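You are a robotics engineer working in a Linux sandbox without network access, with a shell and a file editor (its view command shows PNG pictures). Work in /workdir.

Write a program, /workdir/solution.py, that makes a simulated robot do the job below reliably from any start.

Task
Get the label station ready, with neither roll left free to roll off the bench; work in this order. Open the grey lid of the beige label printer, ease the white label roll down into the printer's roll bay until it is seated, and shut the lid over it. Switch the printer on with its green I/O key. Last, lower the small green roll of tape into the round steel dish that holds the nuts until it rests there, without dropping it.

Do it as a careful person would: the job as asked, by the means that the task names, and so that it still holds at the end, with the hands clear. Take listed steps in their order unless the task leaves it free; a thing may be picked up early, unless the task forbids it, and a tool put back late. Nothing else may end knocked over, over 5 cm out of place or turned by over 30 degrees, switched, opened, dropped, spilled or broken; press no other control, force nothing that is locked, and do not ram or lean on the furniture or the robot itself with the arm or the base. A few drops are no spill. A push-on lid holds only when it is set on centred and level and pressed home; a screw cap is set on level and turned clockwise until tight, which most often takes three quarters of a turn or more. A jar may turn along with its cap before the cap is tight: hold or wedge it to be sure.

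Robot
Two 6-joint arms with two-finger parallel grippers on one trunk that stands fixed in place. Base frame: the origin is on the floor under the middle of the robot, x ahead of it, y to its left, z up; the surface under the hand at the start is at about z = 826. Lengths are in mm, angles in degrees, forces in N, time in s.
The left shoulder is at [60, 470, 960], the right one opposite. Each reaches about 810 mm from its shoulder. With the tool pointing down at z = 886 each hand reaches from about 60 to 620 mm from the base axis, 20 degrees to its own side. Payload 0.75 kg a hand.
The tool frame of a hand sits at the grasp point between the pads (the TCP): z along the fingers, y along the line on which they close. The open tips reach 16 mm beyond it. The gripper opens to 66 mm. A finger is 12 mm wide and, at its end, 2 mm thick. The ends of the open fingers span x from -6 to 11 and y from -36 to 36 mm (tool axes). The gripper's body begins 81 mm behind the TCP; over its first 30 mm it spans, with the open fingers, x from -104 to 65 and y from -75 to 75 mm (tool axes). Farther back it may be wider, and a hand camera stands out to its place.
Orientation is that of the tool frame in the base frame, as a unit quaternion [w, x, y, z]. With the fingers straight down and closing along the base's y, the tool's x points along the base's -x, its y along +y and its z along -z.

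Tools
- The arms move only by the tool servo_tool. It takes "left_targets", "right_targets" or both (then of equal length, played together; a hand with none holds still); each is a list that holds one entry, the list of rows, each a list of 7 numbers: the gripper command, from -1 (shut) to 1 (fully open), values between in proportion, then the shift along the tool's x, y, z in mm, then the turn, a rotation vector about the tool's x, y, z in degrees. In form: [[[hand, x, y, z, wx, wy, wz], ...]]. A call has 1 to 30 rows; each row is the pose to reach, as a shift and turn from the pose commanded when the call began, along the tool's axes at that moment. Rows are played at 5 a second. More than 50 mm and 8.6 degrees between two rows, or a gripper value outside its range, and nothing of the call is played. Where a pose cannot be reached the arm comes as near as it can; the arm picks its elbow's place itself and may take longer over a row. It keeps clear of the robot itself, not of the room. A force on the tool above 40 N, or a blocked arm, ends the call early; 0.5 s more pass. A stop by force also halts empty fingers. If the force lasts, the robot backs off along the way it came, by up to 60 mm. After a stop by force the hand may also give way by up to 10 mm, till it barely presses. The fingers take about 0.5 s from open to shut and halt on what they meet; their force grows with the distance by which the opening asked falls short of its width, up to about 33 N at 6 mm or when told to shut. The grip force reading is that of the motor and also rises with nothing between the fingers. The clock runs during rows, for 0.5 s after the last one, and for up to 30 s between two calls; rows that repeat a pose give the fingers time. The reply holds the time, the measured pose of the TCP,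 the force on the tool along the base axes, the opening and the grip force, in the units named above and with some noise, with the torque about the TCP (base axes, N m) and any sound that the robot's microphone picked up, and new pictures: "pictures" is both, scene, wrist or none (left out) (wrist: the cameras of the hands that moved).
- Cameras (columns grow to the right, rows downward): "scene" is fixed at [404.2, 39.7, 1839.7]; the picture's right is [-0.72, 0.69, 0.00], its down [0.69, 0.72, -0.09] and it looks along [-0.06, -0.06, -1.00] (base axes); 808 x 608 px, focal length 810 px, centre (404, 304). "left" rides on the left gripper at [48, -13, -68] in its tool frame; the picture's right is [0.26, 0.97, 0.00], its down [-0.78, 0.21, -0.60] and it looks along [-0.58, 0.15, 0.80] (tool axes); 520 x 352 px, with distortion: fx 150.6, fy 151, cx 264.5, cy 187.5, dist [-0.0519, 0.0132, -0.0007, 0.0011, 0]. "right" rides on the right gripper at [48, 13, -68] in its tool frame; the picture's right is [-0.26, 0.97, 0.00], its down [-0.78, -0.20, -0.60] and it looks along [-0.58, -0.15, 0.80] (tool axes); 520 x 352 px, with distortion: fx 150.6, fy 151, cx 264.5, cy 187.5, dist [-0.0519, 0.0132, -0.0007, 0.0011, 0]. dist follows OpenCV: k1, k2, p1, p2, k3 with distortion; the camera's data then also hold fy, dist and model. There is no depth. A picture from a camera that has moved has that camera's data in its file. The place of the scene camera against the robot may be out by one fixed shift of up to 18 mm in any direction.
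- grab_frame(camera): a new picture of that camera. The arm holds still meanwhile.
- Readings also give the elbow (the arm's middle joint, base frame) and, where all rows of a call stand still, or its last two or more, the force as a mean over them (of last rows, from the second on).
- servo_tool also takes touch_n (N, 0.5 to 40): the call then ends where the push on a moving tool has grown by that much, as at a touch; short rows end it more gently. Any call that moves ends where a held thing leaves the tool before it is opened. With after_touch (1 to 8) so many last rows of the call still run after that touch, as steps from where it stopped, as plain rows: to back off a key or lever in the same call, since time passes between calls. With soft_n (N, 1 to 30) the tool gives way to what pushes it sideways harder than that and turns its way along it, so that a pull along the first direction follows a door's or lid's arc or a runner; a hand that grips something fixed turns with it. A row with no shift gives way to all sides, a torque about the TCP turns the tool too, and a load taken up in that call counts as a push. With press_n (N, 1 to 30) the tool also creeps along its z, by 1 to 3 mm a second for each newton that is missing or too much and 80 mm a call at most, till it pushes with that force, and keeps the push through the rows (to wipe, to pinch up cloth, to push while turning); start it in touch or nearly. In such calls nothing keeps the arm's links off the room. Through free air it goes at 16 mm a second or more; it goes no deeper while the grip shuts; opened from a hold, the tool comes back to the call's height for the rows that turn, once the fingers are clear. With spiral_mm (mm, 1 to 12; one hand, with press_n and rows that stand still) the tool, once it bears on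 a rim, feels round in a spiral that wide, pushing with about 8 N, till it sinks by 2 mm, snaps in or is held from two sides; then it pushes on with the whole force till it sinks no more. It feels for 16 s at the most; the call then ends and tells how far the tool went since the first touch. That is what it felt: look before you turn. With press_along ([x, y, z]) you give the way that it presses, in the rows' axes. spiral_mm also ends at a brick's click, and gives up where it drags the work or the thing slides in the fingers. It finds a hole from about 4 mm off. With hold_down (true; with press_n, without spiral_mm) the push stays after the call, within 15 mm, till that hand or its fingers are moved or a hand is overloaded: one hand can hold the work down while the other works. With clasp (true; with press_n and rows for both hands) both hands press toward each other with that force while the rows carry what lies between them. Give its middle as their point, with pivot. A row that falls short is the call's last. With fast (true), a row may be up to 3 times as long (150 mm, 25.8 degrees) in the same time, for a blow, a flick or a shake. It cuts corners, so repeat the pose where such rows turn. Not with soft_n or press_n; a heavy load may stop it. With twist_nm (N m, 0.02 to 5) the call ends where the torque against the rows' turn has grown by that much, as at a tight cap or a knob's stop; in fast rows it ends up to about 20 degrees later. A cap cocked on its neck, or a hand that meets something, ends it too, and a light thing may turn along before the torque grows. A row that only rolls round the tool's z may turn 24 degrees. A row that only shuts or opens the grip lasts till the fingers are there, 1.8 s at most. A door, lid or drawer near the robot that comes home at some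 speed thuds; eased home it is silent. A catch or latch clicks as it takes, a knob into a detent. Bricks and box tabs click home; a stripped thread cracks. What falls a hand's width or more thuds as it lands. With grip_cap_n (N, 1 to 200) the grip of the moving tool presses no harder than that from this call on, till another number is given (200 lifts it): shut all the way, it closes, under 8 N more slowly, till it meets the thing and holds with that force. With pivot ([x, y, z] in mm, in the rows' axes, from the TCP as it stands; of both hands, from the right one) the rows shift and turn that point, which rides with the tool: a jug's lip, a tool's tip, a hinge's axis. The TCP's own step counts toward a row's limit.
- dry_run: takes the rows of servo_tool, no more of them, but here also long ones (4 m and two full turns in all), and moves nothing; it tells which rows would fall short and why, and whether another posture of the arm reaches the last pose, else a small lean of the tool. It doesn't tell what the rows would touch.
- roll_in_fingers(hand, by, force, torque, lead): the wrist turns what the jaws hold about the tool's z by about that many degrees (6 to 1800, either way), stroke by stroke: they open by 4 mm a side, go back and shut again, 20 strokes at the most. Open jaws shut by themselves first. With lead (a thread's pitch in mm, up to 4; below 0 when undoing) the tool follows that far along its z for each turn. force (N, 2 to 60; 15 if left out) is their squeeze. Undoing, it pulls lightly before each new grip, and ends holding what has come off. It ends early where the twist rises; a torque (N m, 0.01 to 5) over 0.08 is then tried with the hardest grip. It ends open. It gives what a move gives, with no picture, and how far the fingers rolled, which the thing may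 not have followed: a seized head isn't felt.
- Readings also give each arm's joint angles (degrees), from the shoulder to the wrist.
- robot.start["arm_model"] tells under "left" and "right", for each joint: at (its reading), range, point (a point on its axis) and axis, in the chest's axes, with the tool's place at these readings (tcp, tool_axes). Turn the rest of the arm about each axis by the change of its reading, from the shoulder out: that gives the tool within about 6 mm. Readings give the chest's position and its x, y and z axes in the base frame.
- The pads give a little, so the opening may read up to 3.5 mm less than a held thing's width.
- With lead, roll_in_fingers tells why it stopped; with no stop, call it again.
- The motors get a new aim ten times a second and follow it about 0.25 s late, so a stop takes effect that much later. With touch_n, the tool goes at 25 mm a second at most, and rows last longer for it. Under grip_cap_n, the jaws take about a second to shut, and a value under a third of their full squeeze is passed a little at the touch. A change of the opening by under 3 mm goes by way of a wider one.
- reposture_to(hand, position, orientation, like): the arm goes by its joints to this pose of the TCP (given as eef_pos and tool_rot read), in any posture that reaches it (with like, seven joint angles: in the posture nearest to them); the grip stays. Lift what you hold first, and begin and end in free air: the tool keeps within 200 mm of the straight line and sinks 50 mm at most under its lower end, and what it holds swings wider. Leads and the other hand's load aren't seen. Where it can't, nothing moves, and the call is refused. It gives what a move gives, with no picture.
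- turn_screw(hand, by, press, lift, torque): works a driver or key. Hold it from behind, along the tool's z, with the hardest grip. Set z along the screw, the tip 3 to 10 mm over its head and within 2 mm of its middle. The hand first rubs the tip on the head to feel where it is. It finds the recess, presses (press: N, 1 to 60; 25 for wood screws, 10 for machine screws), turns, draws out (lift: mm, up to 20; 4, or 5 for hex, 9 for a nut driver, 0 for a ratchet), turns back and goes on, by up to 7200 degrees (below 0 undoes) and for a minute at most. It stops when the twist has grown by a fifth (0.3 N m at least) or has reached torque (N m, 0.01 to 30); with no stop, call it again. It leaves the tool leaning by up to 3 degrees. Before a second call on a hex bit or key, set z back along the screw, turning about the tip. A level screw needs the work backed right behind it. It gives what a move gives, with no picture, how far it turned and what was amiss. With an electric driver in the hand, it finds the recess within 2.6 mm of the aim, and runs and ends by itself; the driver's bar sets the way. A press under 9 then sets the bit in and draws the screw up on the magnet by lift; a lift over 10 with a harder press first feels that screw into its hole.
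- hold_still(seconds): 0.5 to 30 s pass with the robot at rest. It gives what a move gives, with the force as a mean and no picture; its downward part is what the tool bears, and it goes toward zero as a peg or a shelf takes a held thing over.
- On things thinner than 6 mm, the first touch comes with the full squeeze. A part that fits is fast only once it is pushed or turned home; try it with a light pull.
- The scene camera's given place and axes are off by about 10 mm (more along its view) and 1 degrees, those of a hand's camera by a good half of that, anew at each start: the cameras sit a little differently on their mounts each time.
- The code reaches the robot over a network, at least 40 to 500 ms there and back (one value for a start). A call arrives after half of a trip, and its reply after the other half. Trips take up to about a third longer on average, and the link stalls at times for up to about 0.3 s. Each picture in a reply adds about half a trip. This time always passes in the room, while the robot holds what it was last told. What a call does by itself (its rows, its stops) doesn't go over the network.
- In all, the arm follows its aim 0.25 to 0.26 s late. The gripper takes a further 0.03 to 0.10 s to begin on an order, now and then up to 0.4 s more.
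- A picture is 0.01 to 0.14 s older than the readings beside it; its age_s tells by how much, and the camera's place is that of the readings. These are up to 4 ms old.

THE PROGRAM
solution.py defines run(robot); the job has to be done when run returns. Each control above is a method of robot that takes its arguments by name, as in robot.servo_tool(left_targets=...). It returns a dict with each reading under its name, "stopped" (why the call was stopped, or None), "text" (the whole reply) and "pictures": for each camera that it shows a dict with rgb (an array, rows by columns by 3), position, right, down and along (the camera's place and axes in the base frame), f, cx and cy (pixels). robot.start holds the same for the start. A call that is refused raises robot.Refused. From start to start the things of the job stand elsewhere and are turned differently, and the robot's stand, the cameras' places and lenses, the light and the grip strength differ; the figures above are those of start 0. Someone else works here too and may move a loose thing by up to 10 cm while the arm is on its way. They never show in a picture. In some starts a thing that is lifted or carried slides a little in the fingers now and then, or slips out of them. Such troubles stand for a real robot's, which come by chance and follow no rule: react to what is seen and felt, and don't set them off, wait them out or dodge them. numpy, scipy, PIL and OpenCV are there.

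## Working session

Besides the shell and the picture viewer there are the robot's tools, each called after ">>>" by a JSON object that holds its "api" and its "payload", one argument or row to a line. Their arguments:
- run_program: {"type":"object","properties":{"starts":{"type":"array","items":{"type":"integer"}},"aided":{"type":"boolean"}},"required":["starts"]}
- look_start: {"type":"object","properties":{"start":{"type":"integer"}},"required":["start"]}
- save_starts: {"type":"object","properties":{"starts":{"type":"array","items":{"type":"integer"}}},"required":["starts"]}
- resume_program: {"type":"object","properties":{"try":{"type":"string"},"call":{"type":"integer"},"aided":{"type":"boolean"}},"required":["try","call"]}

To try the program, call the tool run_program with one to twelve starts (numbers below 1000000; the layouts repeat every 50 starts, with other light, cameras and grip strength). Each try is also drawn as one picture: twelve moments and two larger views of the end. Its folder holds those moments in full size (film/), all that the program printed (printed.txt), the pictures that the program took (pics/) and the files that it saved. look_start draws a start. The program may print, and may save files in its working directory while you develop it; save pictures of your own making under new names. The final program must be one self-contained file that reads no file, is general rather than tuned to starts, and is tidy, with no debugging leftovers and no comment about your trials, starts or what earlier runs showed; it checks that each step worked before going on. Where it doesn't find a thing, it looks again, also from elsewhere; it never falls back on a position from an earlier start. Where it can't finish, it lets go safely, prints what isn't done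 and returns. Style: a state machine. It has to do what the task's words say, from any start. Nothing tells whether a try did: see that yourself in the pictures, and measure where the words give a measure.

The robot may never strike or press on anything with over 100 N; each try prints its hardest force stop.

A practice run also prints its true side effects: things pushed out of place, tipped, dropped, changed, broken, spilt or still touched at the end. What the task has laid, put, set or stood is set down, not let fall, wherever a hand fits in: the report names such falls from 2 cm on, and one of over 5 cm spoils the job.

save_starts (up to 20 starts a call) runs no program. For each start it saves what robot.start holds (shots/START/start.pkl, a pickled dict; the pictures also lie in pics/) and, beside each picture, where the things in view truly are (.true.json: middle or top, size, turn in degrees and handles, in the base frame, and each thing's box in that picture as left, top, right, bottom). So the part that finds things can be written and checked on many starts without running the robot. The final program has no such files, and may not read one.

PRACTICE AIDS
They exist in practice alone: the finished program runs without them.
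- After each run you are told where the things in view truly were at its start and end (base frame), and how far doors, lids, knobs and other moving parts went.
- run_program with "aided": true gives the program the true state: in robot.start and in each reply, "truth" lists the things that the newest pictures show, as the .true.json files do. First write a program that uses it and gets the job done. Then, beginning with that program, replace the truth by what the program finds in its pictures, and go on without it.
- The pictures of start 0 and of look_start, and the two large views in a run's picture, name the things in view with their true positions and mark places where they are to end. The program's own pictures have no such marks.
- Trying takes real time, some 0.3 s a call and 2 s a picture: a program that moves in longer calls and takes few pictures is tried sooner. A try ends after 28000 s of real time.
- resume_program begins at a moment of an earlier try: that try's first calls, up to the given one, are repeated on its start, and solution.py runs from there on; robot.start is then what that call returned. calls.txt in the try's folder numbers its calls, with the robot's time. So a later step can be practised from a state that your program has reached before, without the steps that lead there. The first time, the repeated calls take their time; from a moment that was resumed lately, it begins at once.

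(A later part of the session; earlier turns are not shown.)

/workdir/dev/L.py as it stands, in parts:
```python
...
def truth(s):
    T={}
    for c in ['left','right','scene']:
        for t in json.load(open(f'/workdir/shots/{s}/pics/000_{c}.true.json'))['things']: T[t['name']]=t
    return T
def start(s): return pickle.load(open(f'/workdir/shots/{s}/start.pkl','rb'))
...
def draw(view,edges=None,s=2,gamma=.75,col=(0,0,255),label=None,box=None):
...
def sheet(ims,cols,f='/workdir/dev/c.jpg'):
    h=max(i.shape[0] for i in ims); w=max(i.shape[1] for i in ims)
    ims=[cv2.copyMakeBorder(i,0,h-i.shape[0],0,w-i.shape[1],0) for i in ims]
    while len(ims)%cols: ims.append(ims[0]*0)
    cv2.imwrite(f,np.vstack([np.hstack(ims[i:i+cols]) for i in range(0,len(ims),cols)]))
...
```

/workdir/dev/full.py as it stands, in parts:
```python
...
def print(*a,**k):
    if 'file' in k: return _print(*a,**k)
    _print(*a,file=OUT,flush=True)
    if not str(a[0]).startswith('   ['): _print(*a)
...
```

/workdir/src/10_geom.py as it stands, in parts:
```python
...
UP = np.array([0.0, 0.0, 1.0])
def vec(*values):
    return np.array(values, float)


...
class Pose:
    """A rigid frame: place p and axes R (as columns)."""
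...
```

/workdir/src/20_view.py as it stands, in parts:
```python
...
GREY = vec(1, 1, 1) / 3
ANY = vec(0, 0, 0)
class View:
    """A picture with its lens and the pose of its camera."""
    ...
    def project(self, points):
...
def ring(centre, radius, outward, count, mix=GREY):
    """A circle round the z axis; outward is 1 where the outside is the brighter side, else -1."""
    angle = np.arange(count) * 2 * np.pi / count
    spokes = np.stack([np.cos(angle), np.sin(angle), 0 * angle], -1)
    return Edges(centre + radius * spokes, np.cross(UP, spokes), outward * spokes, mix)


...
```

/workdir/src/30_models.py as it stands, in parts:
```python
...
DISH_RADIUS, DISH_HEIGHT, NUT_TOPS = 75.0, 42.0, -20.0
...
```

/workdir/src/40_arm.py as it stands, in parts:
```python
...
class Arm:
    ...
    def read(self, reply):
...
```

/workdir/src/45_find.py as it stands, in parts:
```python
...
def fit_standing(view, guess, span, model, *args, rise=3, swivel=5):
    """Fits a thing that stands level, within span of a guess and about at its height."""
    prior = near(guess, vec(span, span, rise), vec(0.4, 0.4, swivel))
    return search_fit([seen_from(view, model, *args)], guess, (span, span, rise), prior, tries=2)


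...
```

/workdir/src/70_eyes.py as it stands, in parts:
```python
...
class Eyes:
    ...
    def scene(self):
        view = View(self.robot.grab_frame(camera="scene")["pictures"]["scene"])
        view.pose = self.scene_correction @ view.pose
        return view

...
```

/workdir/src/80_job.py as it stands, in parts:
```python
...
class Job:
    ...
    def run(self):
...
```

>>> {"api": "run_program", "payload": {
  "starts": [4,0],
  "aided": true
}}

```text
start 4: the program ran to its end; ended at 348 s after 183 calls; force stops 0; side effects: none; picture: runs/017_start4/film.png
truly, at the start (base frame, mm): printer lid middle [407.0, 145.0, 928.0], turned to -0.0 degrees (shut 0.0, open 105.0); label roll middle [259.0, -82.0, 864.0], turned -16.0 degrees; printer power key middle [305.0, 185.0, 901.0], slid to -0.0 (shut 0.0, open 2.0); insulating tape middle [241.0, -190.0, 835.0], turned -90.0 degrees; parts dish top [440.0, -60.0, 840.0], turned -90.0 degrees; print key middle [305.0, 105.0, 901.0], slid to -0.0 (shut 0.0, open 2.0); scale power key middle [272.0, -510.0, 869.0], slid to -0.0 (shut 0.0, open 2.0); tare key middle [272.0, -550.0, 869.0], slid to -0.0 (shut 0.0, open 2.0); parts scale middle [375.0, -435.0, 863.0], turned -90.0 degrees; label printer middle [367.0, 145.0, 864.0], turned -90.0 degrees; label printer plug middle [535.0, 313.0, 906.0], turned 0.0 degrees; label printer cord middle [509.0, 237.0, 836.0]; nut middle [432.0, -30.0, 844.0], turned -21.0 degrees; barcode scanner middle [588.0, 10.0, 922.0], turned -90.0 degrees; nut middle [410.0, -72.0, 844.0], turned 25.0 degrees; nut middle [438.0, -63.0, 844.0], turned 2.0 degrees
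truly, at the end (base frame, mm): printer lid middle [514.0, 145.0, 979.0], turned to 93.0 degrees (shut 0.0, open 105.0); label roll middle [402.0, 145.0, 876.0], turned -89.0 degrees; printer power key middle [305.0, 185.0, 901.0], slid to -0.0 (shut 0.0, open 2.0); insulating tape middle [241.0, -190.0, 835.0], turned -90.0 degrees; parts dish top [440.0, -60.0, 840.0], turned -90.0 degrees; scale power key middle [272.0, -510.0, 869.0], slid to -0.0 (shut 0.0, open 2.0); tare key middle [272.0, -550.0, 869.0], slid to -0.0 (shut 0.0, open 2.0); parts scale middle [375.0, -435.0, 863.0], turned -90.0 degrees; label printer plug middle [535.0, 313.0, 906.0], turned 0.0 degrees
truly, parts that move: printer lid turns from 0 (shut) to 105 (open) degrees: -0 at the start, -0 to 93 on the way, 93 at the end; printer power key slides from 0 (shut) to 2 (open) mm: -0 at the start, -0 to -0 on the way, -0 at the end; print key slides from 0 (shut) to 2 (open) mm: -0 at the start, -0 to -0 on the way, -0 at the end; scale power key slides from 0 (shut) to 2 (open) mm: -0 at the start, -0 to -0 on the way, -0 at the end; tare key slides from 0 (shut) to 2 (open) mm: -0 at the start, -0 to -0 on the way, -0 at the end; come key slides from 0 (shut) to 2 (open) mm: -0 at the start, -0 to -0 on the way, -0 at the end; down key slides from 0 (shut) to 2 (open) mm: -0 at the start, -0 to -0 on the way, -0 at the end; remote power key slides from 0 (shut) to 2 (open) mm: -0 at the start, -0 to -0 on the way, -0 at the end
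Not done: shut the lid; switch the printer on; lay the tape in the dish.
find_station open_lid fetch_roll seat_roll check_bay shut_lid shut_lid shut_lid shut_lid shut_lid shut_lid shut_lid give_up cpu 31

start 0: the program ran to its end; ended at 259 s after 156 calls; force stops 4, the hardest at 40 N; side effects: none; picture: runs/017_start0/film.png
truly, at the start (base frame, mm): printer lid middle [507.0, 45.0, 928.0], turned to -0.0 degrees (shut 0.0, open 105.0); label roll middle [345.0, -96.0, 864.0], turned -116.0 degrees; printer power key middle [405.0, 85.0, 901.0], slid to -0.0 (shut 0.0, open 2.0); insulating tape middle [364.0, -301.0, 835.0], turned 36.0 degrees; parts dish top [540.0, -160.0, 840.0], turned -90.0 degrees; print key middle [405.0, 5.0, 901.0], slid to -0.0 (shut 0.0, open 2.0); label printer middle [467.0, 45.0, 864.0], turned -90.0 degrees; nut middle [510.0, -172.0, 844.0], turned 25.0 degrees; nut middle [538.0, -163.0, 844.0], turned 2.0 degrees; nut middle [532.0, -130.0, 844.0], turned -21.0 degrees; nut middle [544.0, -191.0, 844.0], turned -90.0 degrees; steel parts dish middle [540.0, -160.0, 847.0], turned -90.0 degrees; nut middle [566.0, -176.0, 844.0], turned -67.0 degrees; nut middle [570.0, -149.0, 844.0], turned -44.0 degrees
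truly, at the end (base frame, mm): printer lid middle [507.0, 45.0, 928.0], turned to -0.0 degrees (shut 0.0, open 105.0); printer's roll bay top [508.0, 45.0, 838.0], turned -90.0 degrees; printer power key middle [405.0, 85.0, 901.0], slid to -0.0 (shut 0.0, open 2.0); insulating tape middle [540.0, -160.0, 857.0], turned 37.0 degrees; parts dish top [540.0, -160.0, 840.0], turned -90.0 degrees; scale power key middle [372.0, -610.0, 869.0], slid to -0.0 (shut 0.0, open 2.0); tare key middle [372.0, -650.0, 869.0], slid to -0.0 (shut 0.0, open 2.0); parts scale middle [475.0, -535.0, 863.0], turned -90.0 degrees
truly, parts that move: printer lid turns from 0 (shut) to 105 (open) degrees: -0 at the start, -0 to 92.7 on the way, -0 at the end; printer power key slides from 0 (shut) to 2 (open) mm: -0 at the start, -0 to 0.7 on the way, -0 at the end; print key slides from 0 (shut) to 2 (open) mm: -0 at the start, -0 to -0 on the way, -0 at the end; scale power key slides from 0 (shut) to 2 (open) mm: -0 at the start, -0 to -0 on the way, -0 at the end; tare key slides from 0 (shut) to 2 (open) mm: -0 at the start, -0 to -0 on the way, -0 at the end; left bench drawer slides from 0 (shut) to 360 (open) mm: 0 at the start, 0 to 0 on the way, 0 at the end; scanner trigger slides from 0 (shut) to 4 (open) mm: -0 at the start, -0 to -0 on the way, -0 at the end; right bench drawer slides from 0 (shut) to 360 (open) mm: 0 at the start, 0 to 0 on the way, 0 at the end
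seat_roll: the left arm stopped: stopped (left hand): the force on the tool passed its limit at 40 N (the readings are from after the stop); the commanded pose is now the measured one
seat_roll: the left arm stopped: stopped (left hand): the force on the tool passed its limit at 40 N (the readings are from after the stop); the commanded pose is now the measured one
seat_roll: the left arm stopped: stopped (left hand): the force on the tool passed its limit at 40 N (the readings are from after the stop); the commanded pose is now the measured one
seat_roll: the left arm stopped: stopped (left hand): the force on the tool passed its limit at 40 N (the readings are from after the stop); the commanded pose is now the measured one
The label station is ready.
find_station open_lid fetch_roll lay_roll fetch_roll seat_roll recover seat_roll recover seat_roll recover seat_roll recover seat_roll check_bay shut_lid switch_on fetch_tape set_tape cpu 29
```

```bash
cd /workdir; cut -c1-210 runs/017_start4/diag.txt | head -75; echo ======; cut -c1-210 runs/017_start0/diag.txt
```

```text
== find_station [0] t0 lid -0.0 roll [ -46. -227.  -39.] yaw -16.0 tilt 0 tape [241.0, -190.0, 835.0] 0
  find_dish 33/72 None
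  find_tape 69/80 [ 265.7 -189.4  836.2] [24.7  0.6  1.2]
  find_roll 62/100 [282.6 -76.  864. ] [23.6  6.   0. ] yaw 0.4 tilt -0.0/0
== review [22] t55 lid -0.0 roll [ -46. -227.  -39.] yaw -16.0 tilt 0 tape [241.0, -190.0, 835.0] 0
  find_dish 38/72 None
  find_tape 77/80 [ 242.8 -189.9  835.6] [1.8 0.1 0.6]
  find_roll 96/100 [259.2 -81.9 864. ] [0.2 0.1 0. ] yaw 0.8 tilt -0.0/0
  lid 0.0 0.74 true -0.0
== open_lid [23] t55 lid -0.0 roll [ -46. -227.  -39.] yaw -16.0 tilt 0 tape [241.0, -190.0, 835.0] 0
  printer_near [ 0.7 -2.5 -0.1 -0.3 -0.  -0.1] err [ 1.8 -0.4  1.1  0.  -0.3 -0.3]
  lid 0.0 0.61 true -0.0
  work [34] miss [-0.5  0.  -0.2  0.1 -0.3 -0.2] gap 35.3 lid 93.0 roll [ -46. -227.  -39.] yaw -16.0 tilt 0 tape [241.0, -190.0, 835.0] 0
  work [35] miss [-0.9 -0.8 -2.   0.2  0.2  0. ] gap 55.1 lid 92.5 roll [ -46. -227.  -39.] yaw -16.0 tilt 0 tape [241.0, -190.0, 835.0] 0
== review [35] t85 lid 92.5 roll [ -46. -227.  -39.] yaw -16.0 tilt 0 tape [241.0, -190.0, 835.0] 0
  find_dish 38/72 None
  find_tape 76/80 [ 242.8 -189.9  835.6] [1.8 0.1 0.6]
  find_roll 96/100 [259.2 -82.  864. ] [0.2 0.  0. ] yaw 0.8 tilt -0.0/0
  lid 90.0 0.58 true 92.5
  bay filled False
== fetch_roll [40] t92 lid 92.5 roll [ -46. -227.  -39.] yaw -16.0 tilt 0 tape [241.0, -190.0, 835.0] 0
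  pinch left az -15 dip 20 [ 98.   36.3  83.5 -75.7  74.2  26.6]
  roll_near 24 89/93 [ 0.4  1.   0.   0.   0.  -0.9] err [0.6 1.  0. ] yaw -0.1 tilt -0.0/0
  roll_near 6 90/90 [0.1 0.6 0.  0.  0.  0.1] err [0.7 1.6 0. ] yaw -0.0 tilt -0.0/0
  work [53] miss [-2.  -0.2 -3.3  0.3  0.4 -0.2] gap 31.1 lid 92.5 roll [ -28. -234.  -32.] yaw -18.0 tilt 12 tape [241.0, -190.0, 835.0] 0
  held 71/73 change [-0.5 -0.1  3.6 -0.6 -1.7  0. ] err [1.2 2.8 3.9] yaw -0.3 tilt 20.9/22 gap 28.3
== seat_roll [56] t121 lid 92.5 roll [ -30. -231.  -19.] yaw -17.0 tilt 22 tape [241.0, -190.0, 835.0] 0
  held 57/75 change [-0.1 -0.2  0.7 -0.1  0.2 -0. ] err [1.5 3.3 2.1] yaw 0.7 tilt 13.8/15 gap 28.3
  printer_near [ 0.5  1.2  0.9 -0.4 -0.1  0. ] err [ 1.6  3.4  2.1 -0.1 -0.4 -0.1]
  work [69] miss [-0.   0.5 -0.5  0.1  0.1 -0.2] gap 66.1 lid 92.7 roll [ 97.   0. -27.] yaw -89.0 tilt 11 tape [241.0, -190.0, 835.0] 0
== check_bay [69] t150 lid 92.7 roll [ 97.   0. -27.] yaw -89.0 tilt 11 tape [241.0, -190.0, 835.0] 0
  printer_near [ 0.4  1.  -0.4  0.1 -0.3 -0.4] err [ 1.5  3.2  0.8  0.4 -0.5 -0.5]
  in bay 51/70 [ 97.4  -8.6 -25.4] [-0.2 57.2  3.5] lid 92.7 roll [ 97.   0. -27.] yaw -89.0 tilt 11 tape [241.0, -190.0, 835.0] 0
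== review [71] t152 lid 92.7 roll [ 97.   0. -27.] yaw -89.0 tilt 11 tape [241.0, -190.0, 835.0] 0
  find_dish 37/72 None
  find_tape 75/80 [ 242.8 -189.9  835.5] [1.8 0.1 0.5]
  lid 6.0 0.59 true 92.7
== shut_lid [77] t162 lid 92.7 roll [ 97.   0. -27.] yaw -89.0 tilt 11 tape [241.0, -190.0, 835.0] 0
  printer_near [ 0.1 -2.   0.5 -0.2 -0.3 -0.3] err [ 1.2  0.2  1.7  0.1 -0.6 -0.4]
  lid 2.0 0.56 true 92.7
  work [86] miss [ 1.  -0.5  2.9 -0.2 -0.1  0.2] gap 29.3 lid 92.7 roll [ 97.   0. -27.] yaw -89.0 tilt 11 tape [241.0, -190.0, 835.0] 0
  work [87] miss [ 1.4 -0.1  2.1 -0.1 -0.1  0.1] gap 28.4 lid 92.7 roll [ 97.   0. -27.] yaw -89.0 tilt 11 tape [241.0, -190.0, 835.0] 0
== review [87] t181 lid 92.7 roll [ 97.   0. -27.] yaw -89.0 tilt 11 tape [241.0, -190.0, 835.0] 0
  find_dish 38/72 None
  find_tape 74/80 [ 242.5 -189.9  836.4] [1.5 0.1 1.4]
  lid 6.0 0.6 true 92.7
== shut_lid [92] t189 lid 92.7 roll [ 97.   0. -27.] yaw -89.0 tilt 11 tape [241.0, -190.0, 835.0] 0
  printer_near [ 0.7 -1.9  0.9 -0.2 -0.2 -0.1] err [ 1.8  0.2  2.1  0.  -0.5 -0.3]
  lid 2.0 0.58 true 92.7
  work [100] miss [ 0.7 -0.4  2.1 -0.2 -0.2  0.3] gap 28.2 lid 92.8 roll [ 97.   0. -27.] yaw -89.0 tilt 11 tape [241.0, -190.0, 835.0] 0
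  work [101] miss [ 0.7 -0.6  1.7 -0.1 -0.4  0.2] gap 29.6 lid 92.8 roll [ 97.   0. -27.] yaw -89.0 tilt 11 tape [241.0, -190.0, 835.0] 0
== review [101] t207 lid 92.8 roll [ 97.   0. -27.] yaw -89.0 tilt 11 tape [241.0, -190.0, 835.0] 0
  find_dish 37/72 None
  find_tape 77/80 [ 242.8 -189.9  835.6] [1.8 0.1 0.6]
  lid 6.0 0.6 true 92.8
== shut_lid [106] t214 lid 92.8 roll [ 97.   0. -27.] yaw -89.0 tilt 11 tape [241.0, -190.0, 835.0] 0
  printer_near [ 0.5 -1.6  0.3 -0.3 -0.2 -0.1] err [ 1.6  0.5  1.5  0.  -0.5 -0.2]
  lid 2.0 0.57 true 92.8
  work [114] miss [ 1.4 -0.3  3.  -0.2 -0.1  0.2] gap 28.6 lid 92.8 roll [ 97.   0. -27.] yaw -89.0 tilt 11 tape [241.0, -190.0, 835.0] 0
  work [115] miss [ 0.8 -0.5  1.9 -0.  -0.2 -0. ] gap 29.0 lid 92.8 roll [ 97.   0. -27.] yaw -89.0 tilt 11 tape [241.0, -190.0, 835.0] 0
== review [115] t232 lid 92.8 roll [ 97.   0. -27.] yaw -89.0 tilt 11 tape [241.0, -190.0, 835.0] 0
  find_dish 38/72 None
  find_tape 78/80 [ 242.8 -189.9  835.6] [1.8 0.1 0.6]
  lid 6.0 0.6 true 92.8
== shut_lid [120] t240 lid 92.8 roll [ 97.   0. -27.] yaw -89.0 tilt 11 tape [241.0, -190.0, 835.0] 0
  printer_near [ 0.5 -1.7  0.6 -0.3 -0.2 -0.1] err [ 1.6  0.5  1.8  0.  -0.5 -0.2]
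  lid 2.0 0.57 true 92.8
  work [128] miss [ 0.8 -0.8  2.8 -0.2 -0.4 -0.1] gap 29.0 lid 92.9 roll [ 97.   0. -27.] yaw -89.0 tilt 11 tape [241.0, -190.0, 835.0] 0
  work [129] miss [ 1.3 -0.9  2.7  0.1 -0.   0.3] gap 28.7 lid 92.9 roll [ 97.   0. -27.] yaw -89.0 tilt 11 tape [241.0, -190.0, 835.0] 0
== review [129] t258 lid 92.9 roll [ 97.   0. -27.] yaw -89.0 tilt 11 tape [241.0, -190.0, 835.0] 0
  find_dish 38/72 None
  find_tape 75/80 [ 242.7 -189.9  835.7] [1.7 0.1 0.7]
  lid 6.0 0.6 true 92.9
== shut_lid [134] t266 lid 92.9 roll [ 97.   0. -27.] yaw -89.0 tilt 11 tape [241.0, -190.0, 835.0] 0
  printer_near [ 0.6 -2.2  1.7 -0.4 -0.3 -0.2] err [ 1.6 -0.   2.8 -0.1 -0.6 -0.4]
======
== find_station [0] t0 lid -0.0 roll [ -60. -141.  -39.] yaw -116.0 tilt 0 tape [364.0, -301.0, 835.0] 0
  find_dish 71/72 [ 538.6 -164.1  868.7]
  find_tape 78/80 [ 360.2 -304.2  835.6] [-3.8 -3.2  0.6]
  find_roll 66/80 [344.2 -97.4 864. ] [-0.8 -1.4  0. ] yaw -0.9 tilt -0.0/0
== review [22] t49 lid -0.0 roll [ -60. -141.  -39.] yaw -116.0 tilt 0 tape [364.0, -301.0, 835.0] 0
  find_dish 71/72 [ 538.  -161.8  870. ]
  find_tape 78/80 [ 360.3 -301.5  834.8] [-3.7 -0.5 -0.2]
  find_roll 65/80 [344.5 -95.6 864. ] [-0.5  0.4  0. ] yaw -0.9 tilt -0.0/0
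  lid 0.0 0.8 true -0.0
== open_lid [23] t49 lid -0.0 roll [ -60. -141.  -39.] yaw -116.0 tilt 0 tape [364.0, -301.0, 835.0] 0
  printer_near [-1.  -2.6 -1.2 -0.1 -0.3 -0.3] err [ 0.9 -3.1 -1.5 -0.1 -0.1 -1.2]
  lid 0.0 0.67 true -0.0
  work [32] miss [ 0.3  1.4  0.7 -0.   0.   0.1] gap 35.7 lid 92.7 roll [ -60. -141.  -39.] yaw -116.0 tilt 0 tape [364.0, -301.0, 835.0] 0
  work [33] miss [-0.4  0.5 -7.4  0.7  0.8  0. ] gap 54.5 lid 91.5 roll [ -60. -141.  -39.] yaw -116.0 tilt 0 tape [364.0, -301.0, 835.0] 0
== review [33] t74 lid 91.5 roll [ -60. -141.  -39.] yaw -116.0 tilt 0 tape [364.0, -301.0, 835.0] 0
  find_dish 71/72 [ 538.  -161.8  870. ]
  find_tape 78/80 [ 360.3 -301.5  834.8] [-3.7 -0.5 -0.2]
  find_roll 65/80 [344.5 -95.6 864. ] [-0.5  0.4  0. ] yaw -0.9 tilt -0.0/0
  lid 90.0 0.69 true 91.5
  bay filled False
== fetch_roll [38] t80 lid 91.5 roll [ -60. -141.  -39.] yaw -116.0 tilt 0 tape [364.0, -301.0, 835.0] 0
  pinch right az 63 dip 20 [ 39.3  -4.9 150.4 -36.4 -39.8 -69. ]
  roll_near 24 91/91 [-0.3 -1.   0.   0.   0.   0.7] err [-0.8 -0.6  0. ] yaw -0.1 tilt -0.0/0
  roll_near 6 90/91 [ 0.6 -0.1  0.   0.   0.  -0.1] err [-0.2 -0.7  0. ] yaw -0.2 tilt -0.0/0
  work [47] miss [-0.6 -1.7 -0.3 -0.5  0.1  0.1] gap 28.3 lid 91.5 roll [ -53. -129.  -28.] yaw -117.0 tilt 20 tape [364.0, -301.0, 835.0] 0
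  held 70/71 change [ 1.   0.5 -0.  -0.2  1.  -0. ] err [ 0.   0.1 -0. ] yaw -0.3 tilt 21.3/21 gap 28.1
== lay_roll [50] t100 lid 91.5 roll [ -55. -131.   -8.] yaw -117.0 tilt 21 tape [364.0, -301.0, 835.0] 0
  held 69/70 change [-0.   0.5 -0.1 -0.9 -0.1  0. ] err [-0.8 -0.   0.3] yaw -0.3 tilt 21.5/22 gap 28.0
  work [59] miss [0.1 0.1 1.1 0.1 0.2 0. ] gap 66.0 lid 91.5 roll [ -15. -168.  -39.] yaw 165.0 tilt 4 tape [364.0, -301.0, 835.0] 0
== review [59] t117 lid 91.5 roll [ -15. -168.  -39.] yaw 165.0 tilt 4 tape [364.0, -301.0, 835.0] 0
  find_dish 71/72 [ 538.  -161.8  869.9]
  find_tape 76/80 [ 360.3 -301.5  834.8] [-3.7 -0.5 -0.2]
  find_roll 78/78 [ 389.8 -123.1  864. ] [-0.2 -0.1  0. ] yaw -1.1 tilt -0.0/4
  lid 90.0 0.69 true 91.5
  bay filled False
== fetch_roll [61] t121 lid 91.5 roll [ -15. -168.  -39.] yaw 165.0 tilt 4 tape [364.0, -301.0, 835.0] 0
  pinch left az -16 dip 20 [ 82.9  42.9  71.1 -79.4  61.5  17.2]
  roll_near 24 90/90 [ 0.4 -1.5  0.   0.   0.  -0.2] err [ 0.2 -1.5  0. ] yaw -1.4 tilt -0.0/4
  roll_near 6 86/89 [-0.1 -0.1  0.   0.   0.  -0. ] err [ 0.1 -1.6  0. ] yaw -1.4 tilt -0.0/4
  work [74] miss [-0.7  0.9 -3.9 -0.1  0.5 -0. ] gap 30.1 lid 91.5 roll [   0. -172.  -30.] yaw 165.0 tilt 15 tape [364.0, -301.0, 835.0] 0
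  held 67/70 change [ 0.7 -0.5 -0.5  0.4  1.   0. ] err [ 0.2 -0.6  1.3] yaw -1.1 tilt 22.0/22 gap 28.0
== seat_roll [77] t144 lid 91.5 roll [  -1. -169.  -17.] yaw 166.0 tilt 22 tape [364.0, -301.0, 835.0] 0
   [78] t146 stops so far: 1, the hardest at 40 N | stopped (left hand): the force on the tool passed its limit at 40 N (the readings are from after the stop); the commanded pose is now the measured one
seat_roll: the left arm stopped: stopped (left hand): the force on the tool passed its limit at 40 N (the readings are from after the stop); the commanded pose is now the measured one
== recover [78] t146 lid 91.5 roll [   0. -172.    0.] yaw 165.0 tilt 22 tape [364.0, -301.0, 835.0] 0
   [79] t147 stops so far: 1, the hardest at 40 N
== seat_roll [79] t147 lid 91.5 roll [   0. -172.    0.] yaw 165.0 tilt 22 tape [364.0, -301.0, 835.0] 0
   [80] t148 stops so far: 2, the hardest at 40 N | stopped (left hand): the force on the tool passed its limit at 40 N (the readings are from after the stop); the commanded pose is now the measured one
seat_roll: the left arm stopped: stopped (left hand): the force on the tool passed its limit at 40 N (the readings are from after the stop); the commanded pose is now the measured one
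== recover [80] t148 lid 91.5 roll [   0. -176.   11.] yaw 165.0 tilt 21 tape [364.0, -301.0, 835.0] 0
   [81] t149 stops so far: 2, the hardest at 40 N
== seat_roll [81] t149 lid 91.5 roll [   0. -176.   10.] yaw 165.0 tilt 21 tape [364.0, -301.0, 835.0] 0
   [82] t150 stops so far: 2, the hardest at 40 N
   [83] t151 stops so far: 3, the hardest at 40 N | stopped (left hand): the force on the tool passed its limit at 40 N (the readings are from after the stop); the commanded pose is now the measured one
seat_roll: the left arm stopped: stopped (left hand): the force on the tool passed its limit at 40 N (the readings are from after the stop); the commanded pose is now the measured one
== recover [83] t151 lid 91.5 roll [   2. -176.   16.] yaw 165.0 tilt 22 tape [364.0, -301.0, 835.0] 0
   [84] t152 stops so far: 3, the hardest at 40 N
== seat_roll [84] t152 lid 91.5 roll [   2. -177.   17.] yaw 165.0 tilt 22 tape [364.0, -301.0, 835.0] 0
   [85] t153 stops so far: 3, the hardest at 40 N
   [86] t154 stops so far: 4, the hardest at 40 N | stopped (left hand): the force on the tool passed its limit at 40 N (the readings are from after the stop); the commanded pose is now the measured one
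seat_roll: the left arm stopped: stopped (left hand): the force on the tool passed its limit at 40 N (the readings are from after the stop); the commanded pose is now the measured one
== recover [86] t154 lid 91.5 roll [   4. -178.   26.] yaw 164.0 tilt 22 tape [364.0, -301.0, 835.0] 0
   [87] t155 stops so far: 4, the hardest at 40 N
== seat_roll [87] t155 lid 91.5 roll [   4. -178.   26.] yaw 164.0 tilt 22 tape [364.0, -301.0, 835.0] 0
   [88] t156 stops so far: 4, the hardest at 40 N
   [89] t157 stops so far: 4, the hardest at 40 N
   [90] t159 stops so far: 4, the hardest at 40 N
   [91] t160 stops so far: 4, the hardest at 40 N
  held 63/71 change [ 0.3 -0.4  0.4  0.3  0.6 -0. ] err [ 1.4 -0.8 -1.7] yaw -1.0 tilt 14.3/15 gap 28.2
  printer_near [-1.9  1.  -0.4 -0.1  0.2 -0. ] err [ 0.   0.5 -0.6 -0.1  0.4 -0.9]
   [93] t162 stops so far: 4, the hardest at 40 N
   [94] t163 stops so far: 4, the hardest at 40 N
   [95] t164 stops so far: 4, the hardest at 40 N
   [96] t165 stops so far: 4, the hardest at 40 N
   [97] t168 stops so far: 4, the hardest at 40 N
   [98] t174 stops so far: 4, the hardest at 40 N
   [99] t178 stops so far: 4, the hardest at 40 N
  work [99] miss [ 0.7  1.3 -2.4  0.3  0.3 -0. ] gap 65.9 lid 91.7 roll [ 92.  -1. -27.] yaw 90.0 tilt 11 tape [364.0, -301.0, 835.0] 0
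== check_bay [99] t178 lid 91.7 roll [ 92.  -1. -27.] yaw 90.0 tilt 11 tape [364.0, -301.0, 835.0] 0
   [100] t179 stops so far: 4, the hardest at 40 N
  printer_near [-1.3  1.  -0.3  0.1 -0.4 -0.1] err [ 0.7  0.5 -0.6  0.  -0.1 -1. ]
  in bay 51/70 [ 92.8  -9.5 -26.6] [ 0.7 57.2  3.9] lid 91.7 roll [ 92.  -1. -27.] yaw 90.0 tilt 11 tape [364.0, -301.0, 835.0] 0
== review [101] t179 lid 91.7 roll [ 92.  -1. -27.] yaw 90.0 tilt 11 tape [364.0, -301.0, 835.0] 0
   [102] t181 stops so far: 4, the hardest at 40 N
   [103] t183 stops so far: 4, the hardest at 40 N
   [104] t184 stops so far: 4, the hardest at 40 N
   [105] t186 stops so far: 4, the hardest at 40 N
   [106] t188 stops so far: 4, the hardest at 40 N
  find_dish 71/72 [ 538.  -161.8  870. ]
  find_tape 78/80 [ 360.3 -301.5  834.8] [-3.7 -0.5 -0.2]
  lid 90.0 0.7 true 91.7
== shut_lid [107] t188 lid 91.7 roll [ 92.  -1. -27.] yaw 90.0 tilt 11 tape [364.0, -301.0, 835.0] 0
   [108] t190 stops so far: 4, the hardest at 40 N
   [109] t192 stops so far: 4, the hardest at 40 N
   [110] t193 stops so far: 4, the hardest at 40 N
   [111] t195 stops so far: 4, the hardest at 40 N
   [112] t196 stops so far: 4, the hardest at 40 N
  printer_near [0. 0. 0. 0. 0. 0.] err [ 1.9 -0.5 -0.3 -0.1  0.2 -0.8]
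  lid 92.0 0.51 true 91.7
   [114] t200 stops so far: 4, the hardest at 40 N
   [115] t200 stops so far: 4, the hardest at 40 N
   [116] t208 stops so far: 4, the hardest at 40 N
   [117] t209 heard: click | stops so far: 4, the hardest at 40 N
  work [117] miss [ 1.3 -1.3  4.2 -0.3 -0.4 -0.1] gap 28.8 lid -0.0 roll [ 92.  -1. -27.] yaw 90.0 tilt 11 tape [364.0, -301.0, 835.0] 0
   [118] t211 stops so far: 4, the hardest at 40 N
  work [118] miss [ 1.8 -0.8  3.3 -0.3 -0.5  0.2] gap 28.8 lid -0.0 roll [ 92.  -1. -27.] yaw 90.0 tilt 11 tape [364.0, -301.0, 835.0] 0
== review [118] t211 lid -0.0 roll [ 92.  -1. -27.] yaw 90.0 tilt 11 tape [364.0, -301.0, 835.0] 0
   [119] t212 stops so far: 4, the hardest at 40 N
   [120] t214 stops so far: 4, the hardest at 40 N
   [121] t215 stops so far: 4, the hardest at 40 N
   [122] t217 stops so far: 4, the hardest at 40 N
  find_dish 71/72 [ 538.  -161.8  870.1]
  find_tape 77/80 [ 360.3 -301.5  834.8] [-3.7 -0.5 -0.2]
  lid 0.0 0.8 true -0.0
  lit False 0
== switch_on [123] t217 lid -0.0 roll [ 92.  -1. -27.] yaw 90.0 tilt 11 tape [364.0, -301.0, 835.0] 0
   [124] t219 stops so far: 4, the hardest at 40 N
   [125] t221 stops so far: 4, the hardest at 40 N
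  printer_near [-0.   0.6 -0.2 -0.3 -0.1  0.3] err [ 1.9  0.1 -0.5 -0.4  0.1 -0.6]
  lit False 0
   [127] t223 stops so far: 4, the hardest at 40 N
   [128] t224 stops so far: 4, the hardest at 40 N
   [129] t225 stops so far: 4, the hardest at 40 N
   [130] t226 stops so far: 4, the hardest at 40 N
   [131] t227 heard: click | stops so far: 4, the hardest at 40 N
   [132] t229 stops so far: 4, the hardest at 40 N
== review [132] t229 lid -0.0 roll [ 92.  -1. -27.] yaw 90.0 tilt 11 tape [364.0, -301.0, 835.0] 0
   [133] t231 stops so far: 4, the hardest at 40 N
  find_dish 71/72 [ 538.  -161.8  870.1]
  find_tape 78/80 [ 360.3 -301.6  834.7] [-3.7 -0.6 -0.3]
  lid 0.0 0.8 true -0.0
  lit True 174
  find_dish 71/72 [ 538.  -161.8  870.1]
== fetch_tape [134] t231 lid -0.0 roll [ 92.  -1. -27.] yaw 90.0 tilt 11 tape [364.0, -301.0, 835.0] 0
   [135] t234 stops so far: 4, the hardest at 40 N
   [136] t236 stops so far: 4, the hardest at 40 N
  tape_near 24 80/80 [ 3.4 -0.2  1.5 -0.   0.  -0.2] err [-0.3 -0.7  1.2]
   [138] t237 stops so far: 4, the hardest at 40 N
  tape_near 6 66/67 [-0.8 -0.3  0.2  0.   0.   0. ] err [-1.1 -1.   1.4]
   [140] t238 stops so far: 4, the hardest at 40 N
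   [141] t241 stops so far: 4, the hardest at 40 N
  work [141] miss [ 0.5  0.6 -0.6 -0.   0.4 -0.2] gap 19.0 lid -0.0 roll [ 92.  -1. -27.] yaw 90.0 tilt 11 tape [365.0, -302.0, 835.0] 0
   [142] t242 stops so far: 4, the hardest at 40 N
   [143] t244 stops so far: 4, the hardest at 40 N
  held 42/47 change [-0.8 -0.9 -0.9  0.3  0.9 -0. ] err [-1.  -1.4  1.5] gap 13.0
== set_tape [144] t244 lid -0.0 roll [ 92.  -1. -27.] yaw 90.0 tilt 11 tape [365.0, -300.0, 862.0] 0
   [145] t245 stops so far: 4, the hardest at 40 N
   [146] t246 stops so far: 4, the hardest at 40 N
   [147] t248 stops so far: 4, the hardest at 40 N
   [148] t249 stops so far: 4, the hardest at 40 N
  held 43/47 change [-0.1 -0.   0.1  0.2 -0.2 -0. ] err [-0.1 -2.5  1.6] gap 13.0
   [150] t250 stops so far: 4, the hardest at 40 N
   [151] t251 stops so far: 4, the hardest at 40 N
   [152] t252 stops so far: 4, the hardest at 40 N
   [153] t254 stops so far: 4, the hardest at 40 N
   [154] t257 stops so far: 4, the hardest at 40 N
  work [154] miss [ 0.2  0.6 -0.2  0.2  0.2  0.1] gap 26.5 lid -0.0 roll [ 92.  -1. -27.] yaw 90.0 tilt 11 tape [540.0, -160.0, 857.0] 0
== review [154] t257 lid -0.0 roll [ 92.  -1. -27.] yaw 90.0 tilt 11 tape [540.0, -160.0, 857.0] 0
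   [155] t259 stops so far: 4, the hardest at 40 N
  find_dish 72/72 [ 538.1 -161.8  869.7]
  find_tape 65/80 [ 541.3 -166.4  836.4] [  1.3  -6.4 -20.6]
  lid 0.0 0.8 true -0.0
  lit True 174
  find_dish 72/72 [ 538.1 -161.8  869.7]
The label station is ready.
END lid -0.0 roll [ 92.  -1. -27.] yaw 90.0 tilt 11 tape [540.0, -160.0, 857.0] 0
```

```bash
cd /workdir; ls runs/017_start4/pics/*scene.png | head -8 | xargs -n1 basename | tr '\n' ' '; ls runs/017_start0/pics/*scene.png | xargs -n1 basename | tr '\n' ' '; python3 - <<'EOF'
exec(open('dev/L.py').read())
import glob
a=cv2.imread(sorted(glob.glob('runs/017_start4/pics/*scene.png'))[5]); b=cv2.imread(sorted(glob.glob('runs/017_start0/pics/*scene.png'))[-1])
cv2.imwrite('dev/c.jpg',np.hstack([a,b]))
log=pickle.load(open('runs/017_start0/log.pkl','rb'))
for i in range(73,92):
    n,kw,r=log[i]
    if 'left_eef_pos' in r: print(i,n,kw.get('position') and np.round(kw['position']),np.array(r['left_eef_pos']),np.array(r['left_force']),np.array(r['left_joint angles']),np.array(r['left_elbow']),'R',np.array(r['right_eef_pos']),bool(r['stopped']))
EOF
```

```text
000_scene.png 003_scene.png 028_scene.png 029_scene.png 052_scene.png 097_scene.png 115_scene.png 131_scene.png 000_scene.png 003_scene.png 028_scene.png 029_scene.png 048_scene.png 076_scene.png 129_scene.png 147_scene.png 159_scene.png 183_scene.png 73 servo_tool None [ 372.8 -109.7  894.3] [-8.8 24.7  5.3] [ 76.2  54.    0.   60.1 -79.8  57.4  14.3] [ 129.4  199.4 1087.2] R [ 251.8 -524.6 1152.6] False
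74 servo_tool None [ 385.6 -112.5  905.1] [-8.8 24.8  3.5] [ 74.9  54.1   0.   57.5 -78.   56.4  10.7] [ 131.8  201.3 1086. ] R [ 251.7 -524.6 1152.8] False
75 servo_tool None [ 386.4 -112.8  905.8] [-7.6 21.4  3.1] [ 74.8  54.1   0.   57.3 -78.   56.3  10.3] [ 133.6  203.6 1087.8] R [ 251.6 -524.6 1152.9] False
76 servo_tool None [ 386.8 -110.3  921.8] [  4.8 -16.7 -11.1] [ 74.7  52.2   0.   56.9 -75.3  56.8   7.1] [ 130.5  205.4 1097.3] R [ 251.6 -524.6 1153.1] False
78 reposture_to [ 388. -107. 1067.] [ 387.4 -113.   938.3] [ 0.9 -4.5 -0.8] [ 74.6  51.1   0.   56.1 -74.5  56.7   6.8] [ 130.9  209.7 1098.8] R [ 251.4 -524.9 1153.1] True
79 hold_still None [ 387.4 -112.8  937.9] [ 0.8 -2.4  0.2] [ 74.6  51.1   0.   56.2 -74.5  56.7   6.8] [ 130.9  209.7 1098.8] R [ 251.4 -524.9 1153. ] False
80 reposture_to [ 389. -110. 1067.] [ 388.2 -116.2  948.6] [ 2.9 -9.1  0.2] [ 74.6  50.8   0.   54.8 -74.1  56.7   6.4] [ 133.1  211.  1104.3] R [ 251.5 -524.9 1152.9] True
81 hold_still None [ 387.9 -116.1  948.2] [ 2.3 -8.6  0.9] [ 74.6  50.8   0.   54.9 -74.   56.7   6.4] [ 131.5  210.3 1103. ] R [ 251.5 -524.9 1152.9] False
82 reposture_to [ 390. -114. 1043.] [ 388.5 -117.9  958.1] [  6.8 -25.1 -21.1] [ 74.6  50.3   0.   54.1 -73.6  56.7   6. ] [ 131.1  211.1 1106.9] R [ 251.5 -524.9 1152.8] False
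83 reposture_to [ 431.  -48. 1034.] [ 389.8 -116.1  953.9] [-5.6 22.7 -3. ] [ 74.3  50.3   0.   54.6 -73.3  56.4   5.7] [ 133.9  211.2 1106.7] R [ 251.5 -524.9 1152.8] True
84 hold_still None [ 389.4 -116.3  954.4] [-5.2 22.1 -3.4] [ 74.4  50.3   0.   54.5 -73.2  56.5   5.7] [ 128.2  211.  1107.6] R [ 251.5 -525.  1152.8] False
85 reposture_to [ 391. -114. 1043.] [ 389.8 -117.1  968.5] [  4.2 -19.2 -17.9] [ 74.3  49.3   0.   53.9 -72.7  56.5   5.5] [ 133.1  214.4 1111.7] R [ 251.5 -525.  1152.7] False
86 reposture_to [ 432.  -49. 1034.] [ 392.2 -116.8  963.8] [-7.2 24.2 -2.5] [ 73.9  49.3   0.   54.6 -72.5  55.4   5. ] [ 132.9  214.4 1114.6] R [ 251.5 -525.  1152.7] True
87 hold_still None [ 392.  -116.7  964.2] [-5.8 23.3 -3.2] [ 74.   49.3   0.   54.5 -72.5  55.6   5. ] [ 132.9  210.3 1110.6] R [ 251.5 -525.  1152.7] False
88 reposture_to [ 394. -115. 1043.] [ 392.2 -117.5  991.8] [ -0.8   0.4 -10.1] [ 73.9  47.2   0.   53.8 -72.   55.6   4.6] [ 134.3  218.4 1120.5] R [ 251.5 -525.  1152.7] False
89 reposture_to [ 434.  -49. 1034.] [434.9 -51.8 996. ] [  8.9 -19.3  -8.4] [ 59.2  27.6   0.   85.4 -78.7  16.2  -4.4] [ 157.7  303.7 1196.5] R [ 251.5 -525.  1152.7] False
90 reposture_to [ 474.   15. 1035.] [475.3  12.8 999.2] [ 15.3 -14.8  -7.9] [ 40.5  24.1   0.   92.4 -85.1 -23.  -14. ] [ 194.1  354.8 1208.6] R [ 251.5 -525.  1152.6] False
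91 reposture_to [ 517.   77. 1019.] [ 514.1   76.7 1005.1] [-20.4   7.6  -0.6] [ 23.8  34.5   0.   80.  -91.9 -62.3 -23.2] [ 260.8  380.4 1172.9] R [ 251.5 -525.  1152.6] False
```

View /workdir/dev/c.jpg

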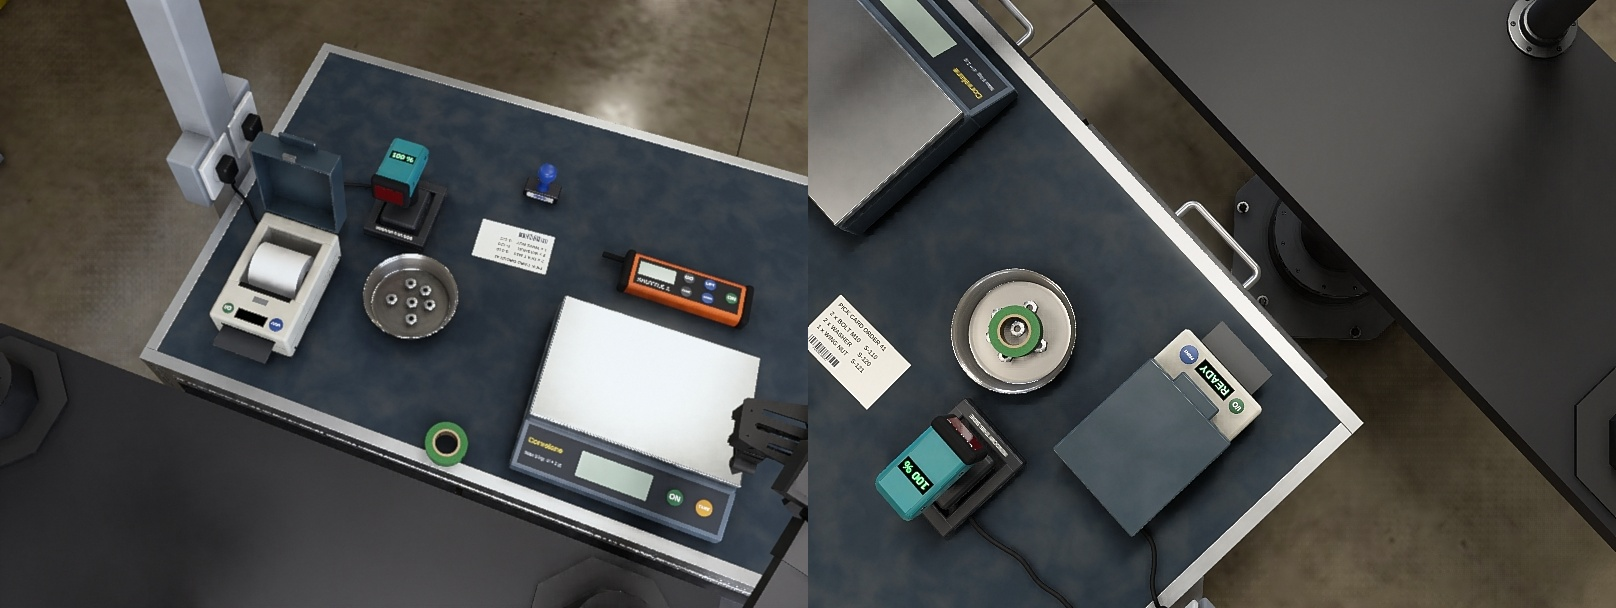

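View /workdir/runs/017_start0/film.png

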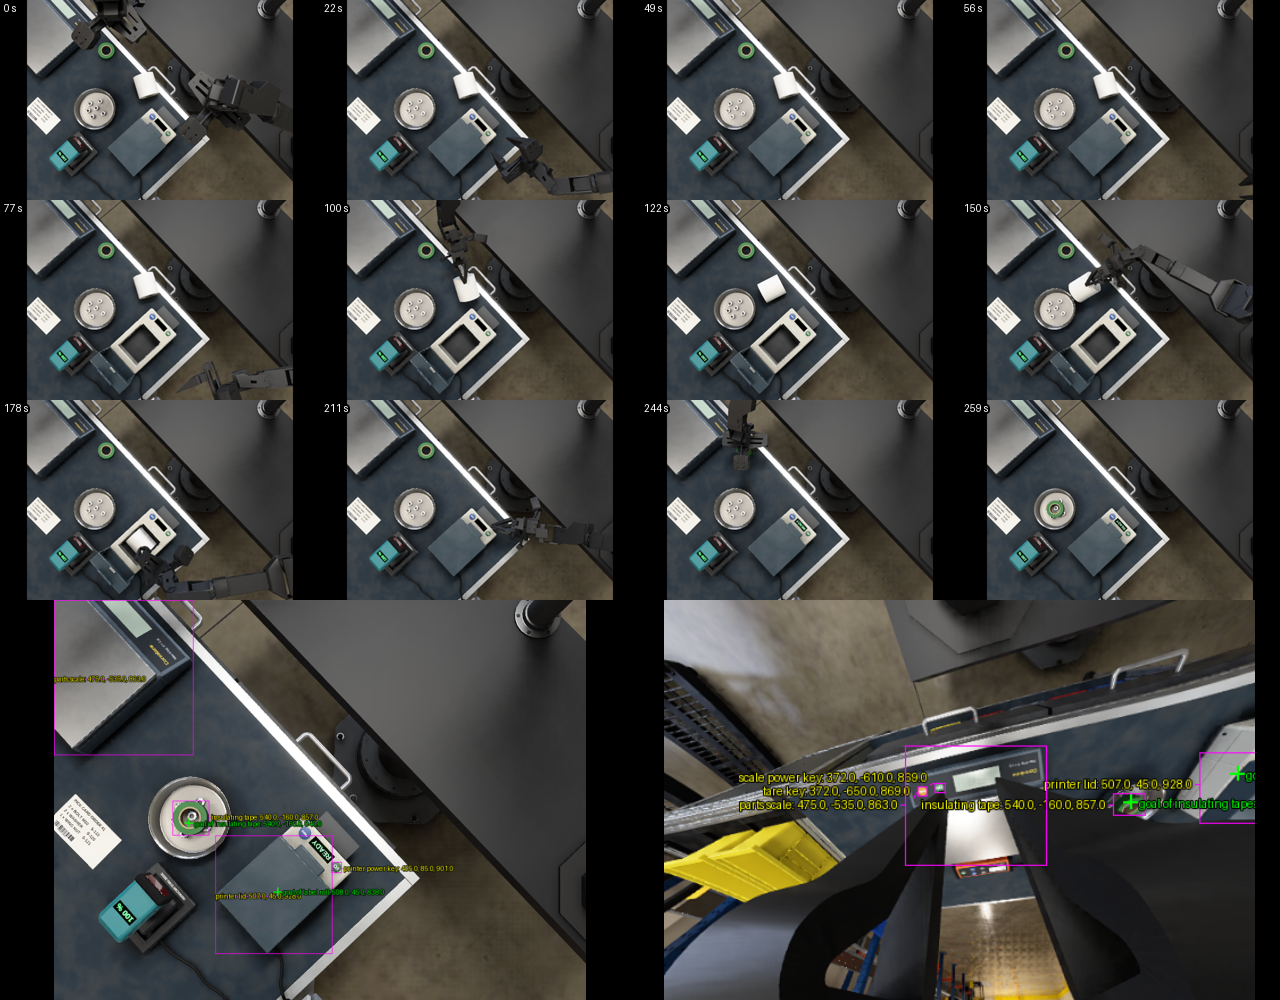

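```bash
cd /workdir; cat > dev/t10.py <<'EOF'
exec(open('dev/L.py').read())
import glob
D=[]
for f in sorted(glob.glob('runs/01[0-9]*/log.pkl')):
    for n,kw,r in pickle.load(open(f,'rb')):
        for h in('left','right'):
            if h+'_force' in r and (kw.get('hand')==h or h+'_targets' in kw): D.append((r[h+'_joint angles'][3],np.linalg.norm(r[h+'_force']),abs(r[h+'_joint angles'][5])))
D=np.array(D)
for a in range(35,160,8):
    m=(D[:,0]>=a)&(D[:,0]<a+8)
    if m.any(): print(a,m.sum(),np.round(np.percentile(D[m,1],[50,90,100])))
views=[(s,View(start(s)['pictures']['scene']),truth(s)['parts dish']['top']) for s in range(20)]
for run in('017_start4','017_start0'):
    L=pickle.load(open(f'runs/{run}/log.pkl','rb')); rs=[r for n,kw,r in L if kw.get('camera')=='scene']
    views+=[(run,View(r['pictures']['scene']),truth(int(run.split('start')[1]))['parts dish']['top']) for r in (rs[0],rs[-1])]
for name,mix in dict(grey=GREY,any=ANY,warm=vec(1,0,-.6),warm2=vec(1,0,-.3),red=vec(1,0,0)).items():
    def dish_edges(eye): return ring(vec(0,0,0),DISH_RADIUS,-1,72,mix)
    print(name,[ (lambda f:f.fitting)(fit_standing(v,Pose(vec(*p)+28*UP),30,dish_edges)) for s,v,p in views])
ims=[]
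for s,v,p in views[:20]:
    c=v.project(vec(*p)+28*UP); ims.append(draw(v,None,1.5,1,label=s,box=(c[0]-80,c[1]-80,c[0]+80,c[1]+80)))
sheet(ims,7)
EOF
python3 dev/t10.py
```

```text
35 11 [32. 35. 37.]
43 20 [26. 31. 32.]
51 54 [22. 29. 33.]
59 18 [22. 25. 27.]
67 31 [21. 24. 28.]
75 44 [17. 21. 23.]
83 49 [17. 21. 23.]
91 123 [13. 17. 23.]
99 48 [14. 18. 19.]
107 24 [13. 17. 18.]
115 61 [12. 16. 31.]
123 37 [10. 15. 17.]
131 17 [12. 15. 16.]
139 27 [ 9. 13. 29.]
147 51 [10. 12. 15.]
155 19 [10. 16. 17.]
grey [71, 72, 53, 61, 29, 72, 72, 46, 72, 24, 72, 52, 66, 64, 72, 28, 60, 30, 31, 66, 28, 29, 71, 71]
any [71, 72, 43, 61, 58, 72, 72, 44, 72, 53, 72, 61, 66, 64, 72, 60, 61, 51, 58, 66, 49, 60, 71, 71]
warm [71, 72, 54, 62, 25, 72, 72, 46, 72, 31, 72, 32, 67, 65, 72, 30, 60, 29, 30, 68, 28, 28, 71, 71]
warm2 [71, 72, 52, 61, 29, 72, 72, 47, 72, 19, 72, 32, 66, 65, 72, 30, 60, 30, 31, 67, 28, 29, 71, 71]
red [71, 72, 53, 61, 28, 72, 72, 47, 72, 19, 72, 33, 66, 65, 72, 30, 61, 30, 32, 67, 28, 29, 71, 71]
```

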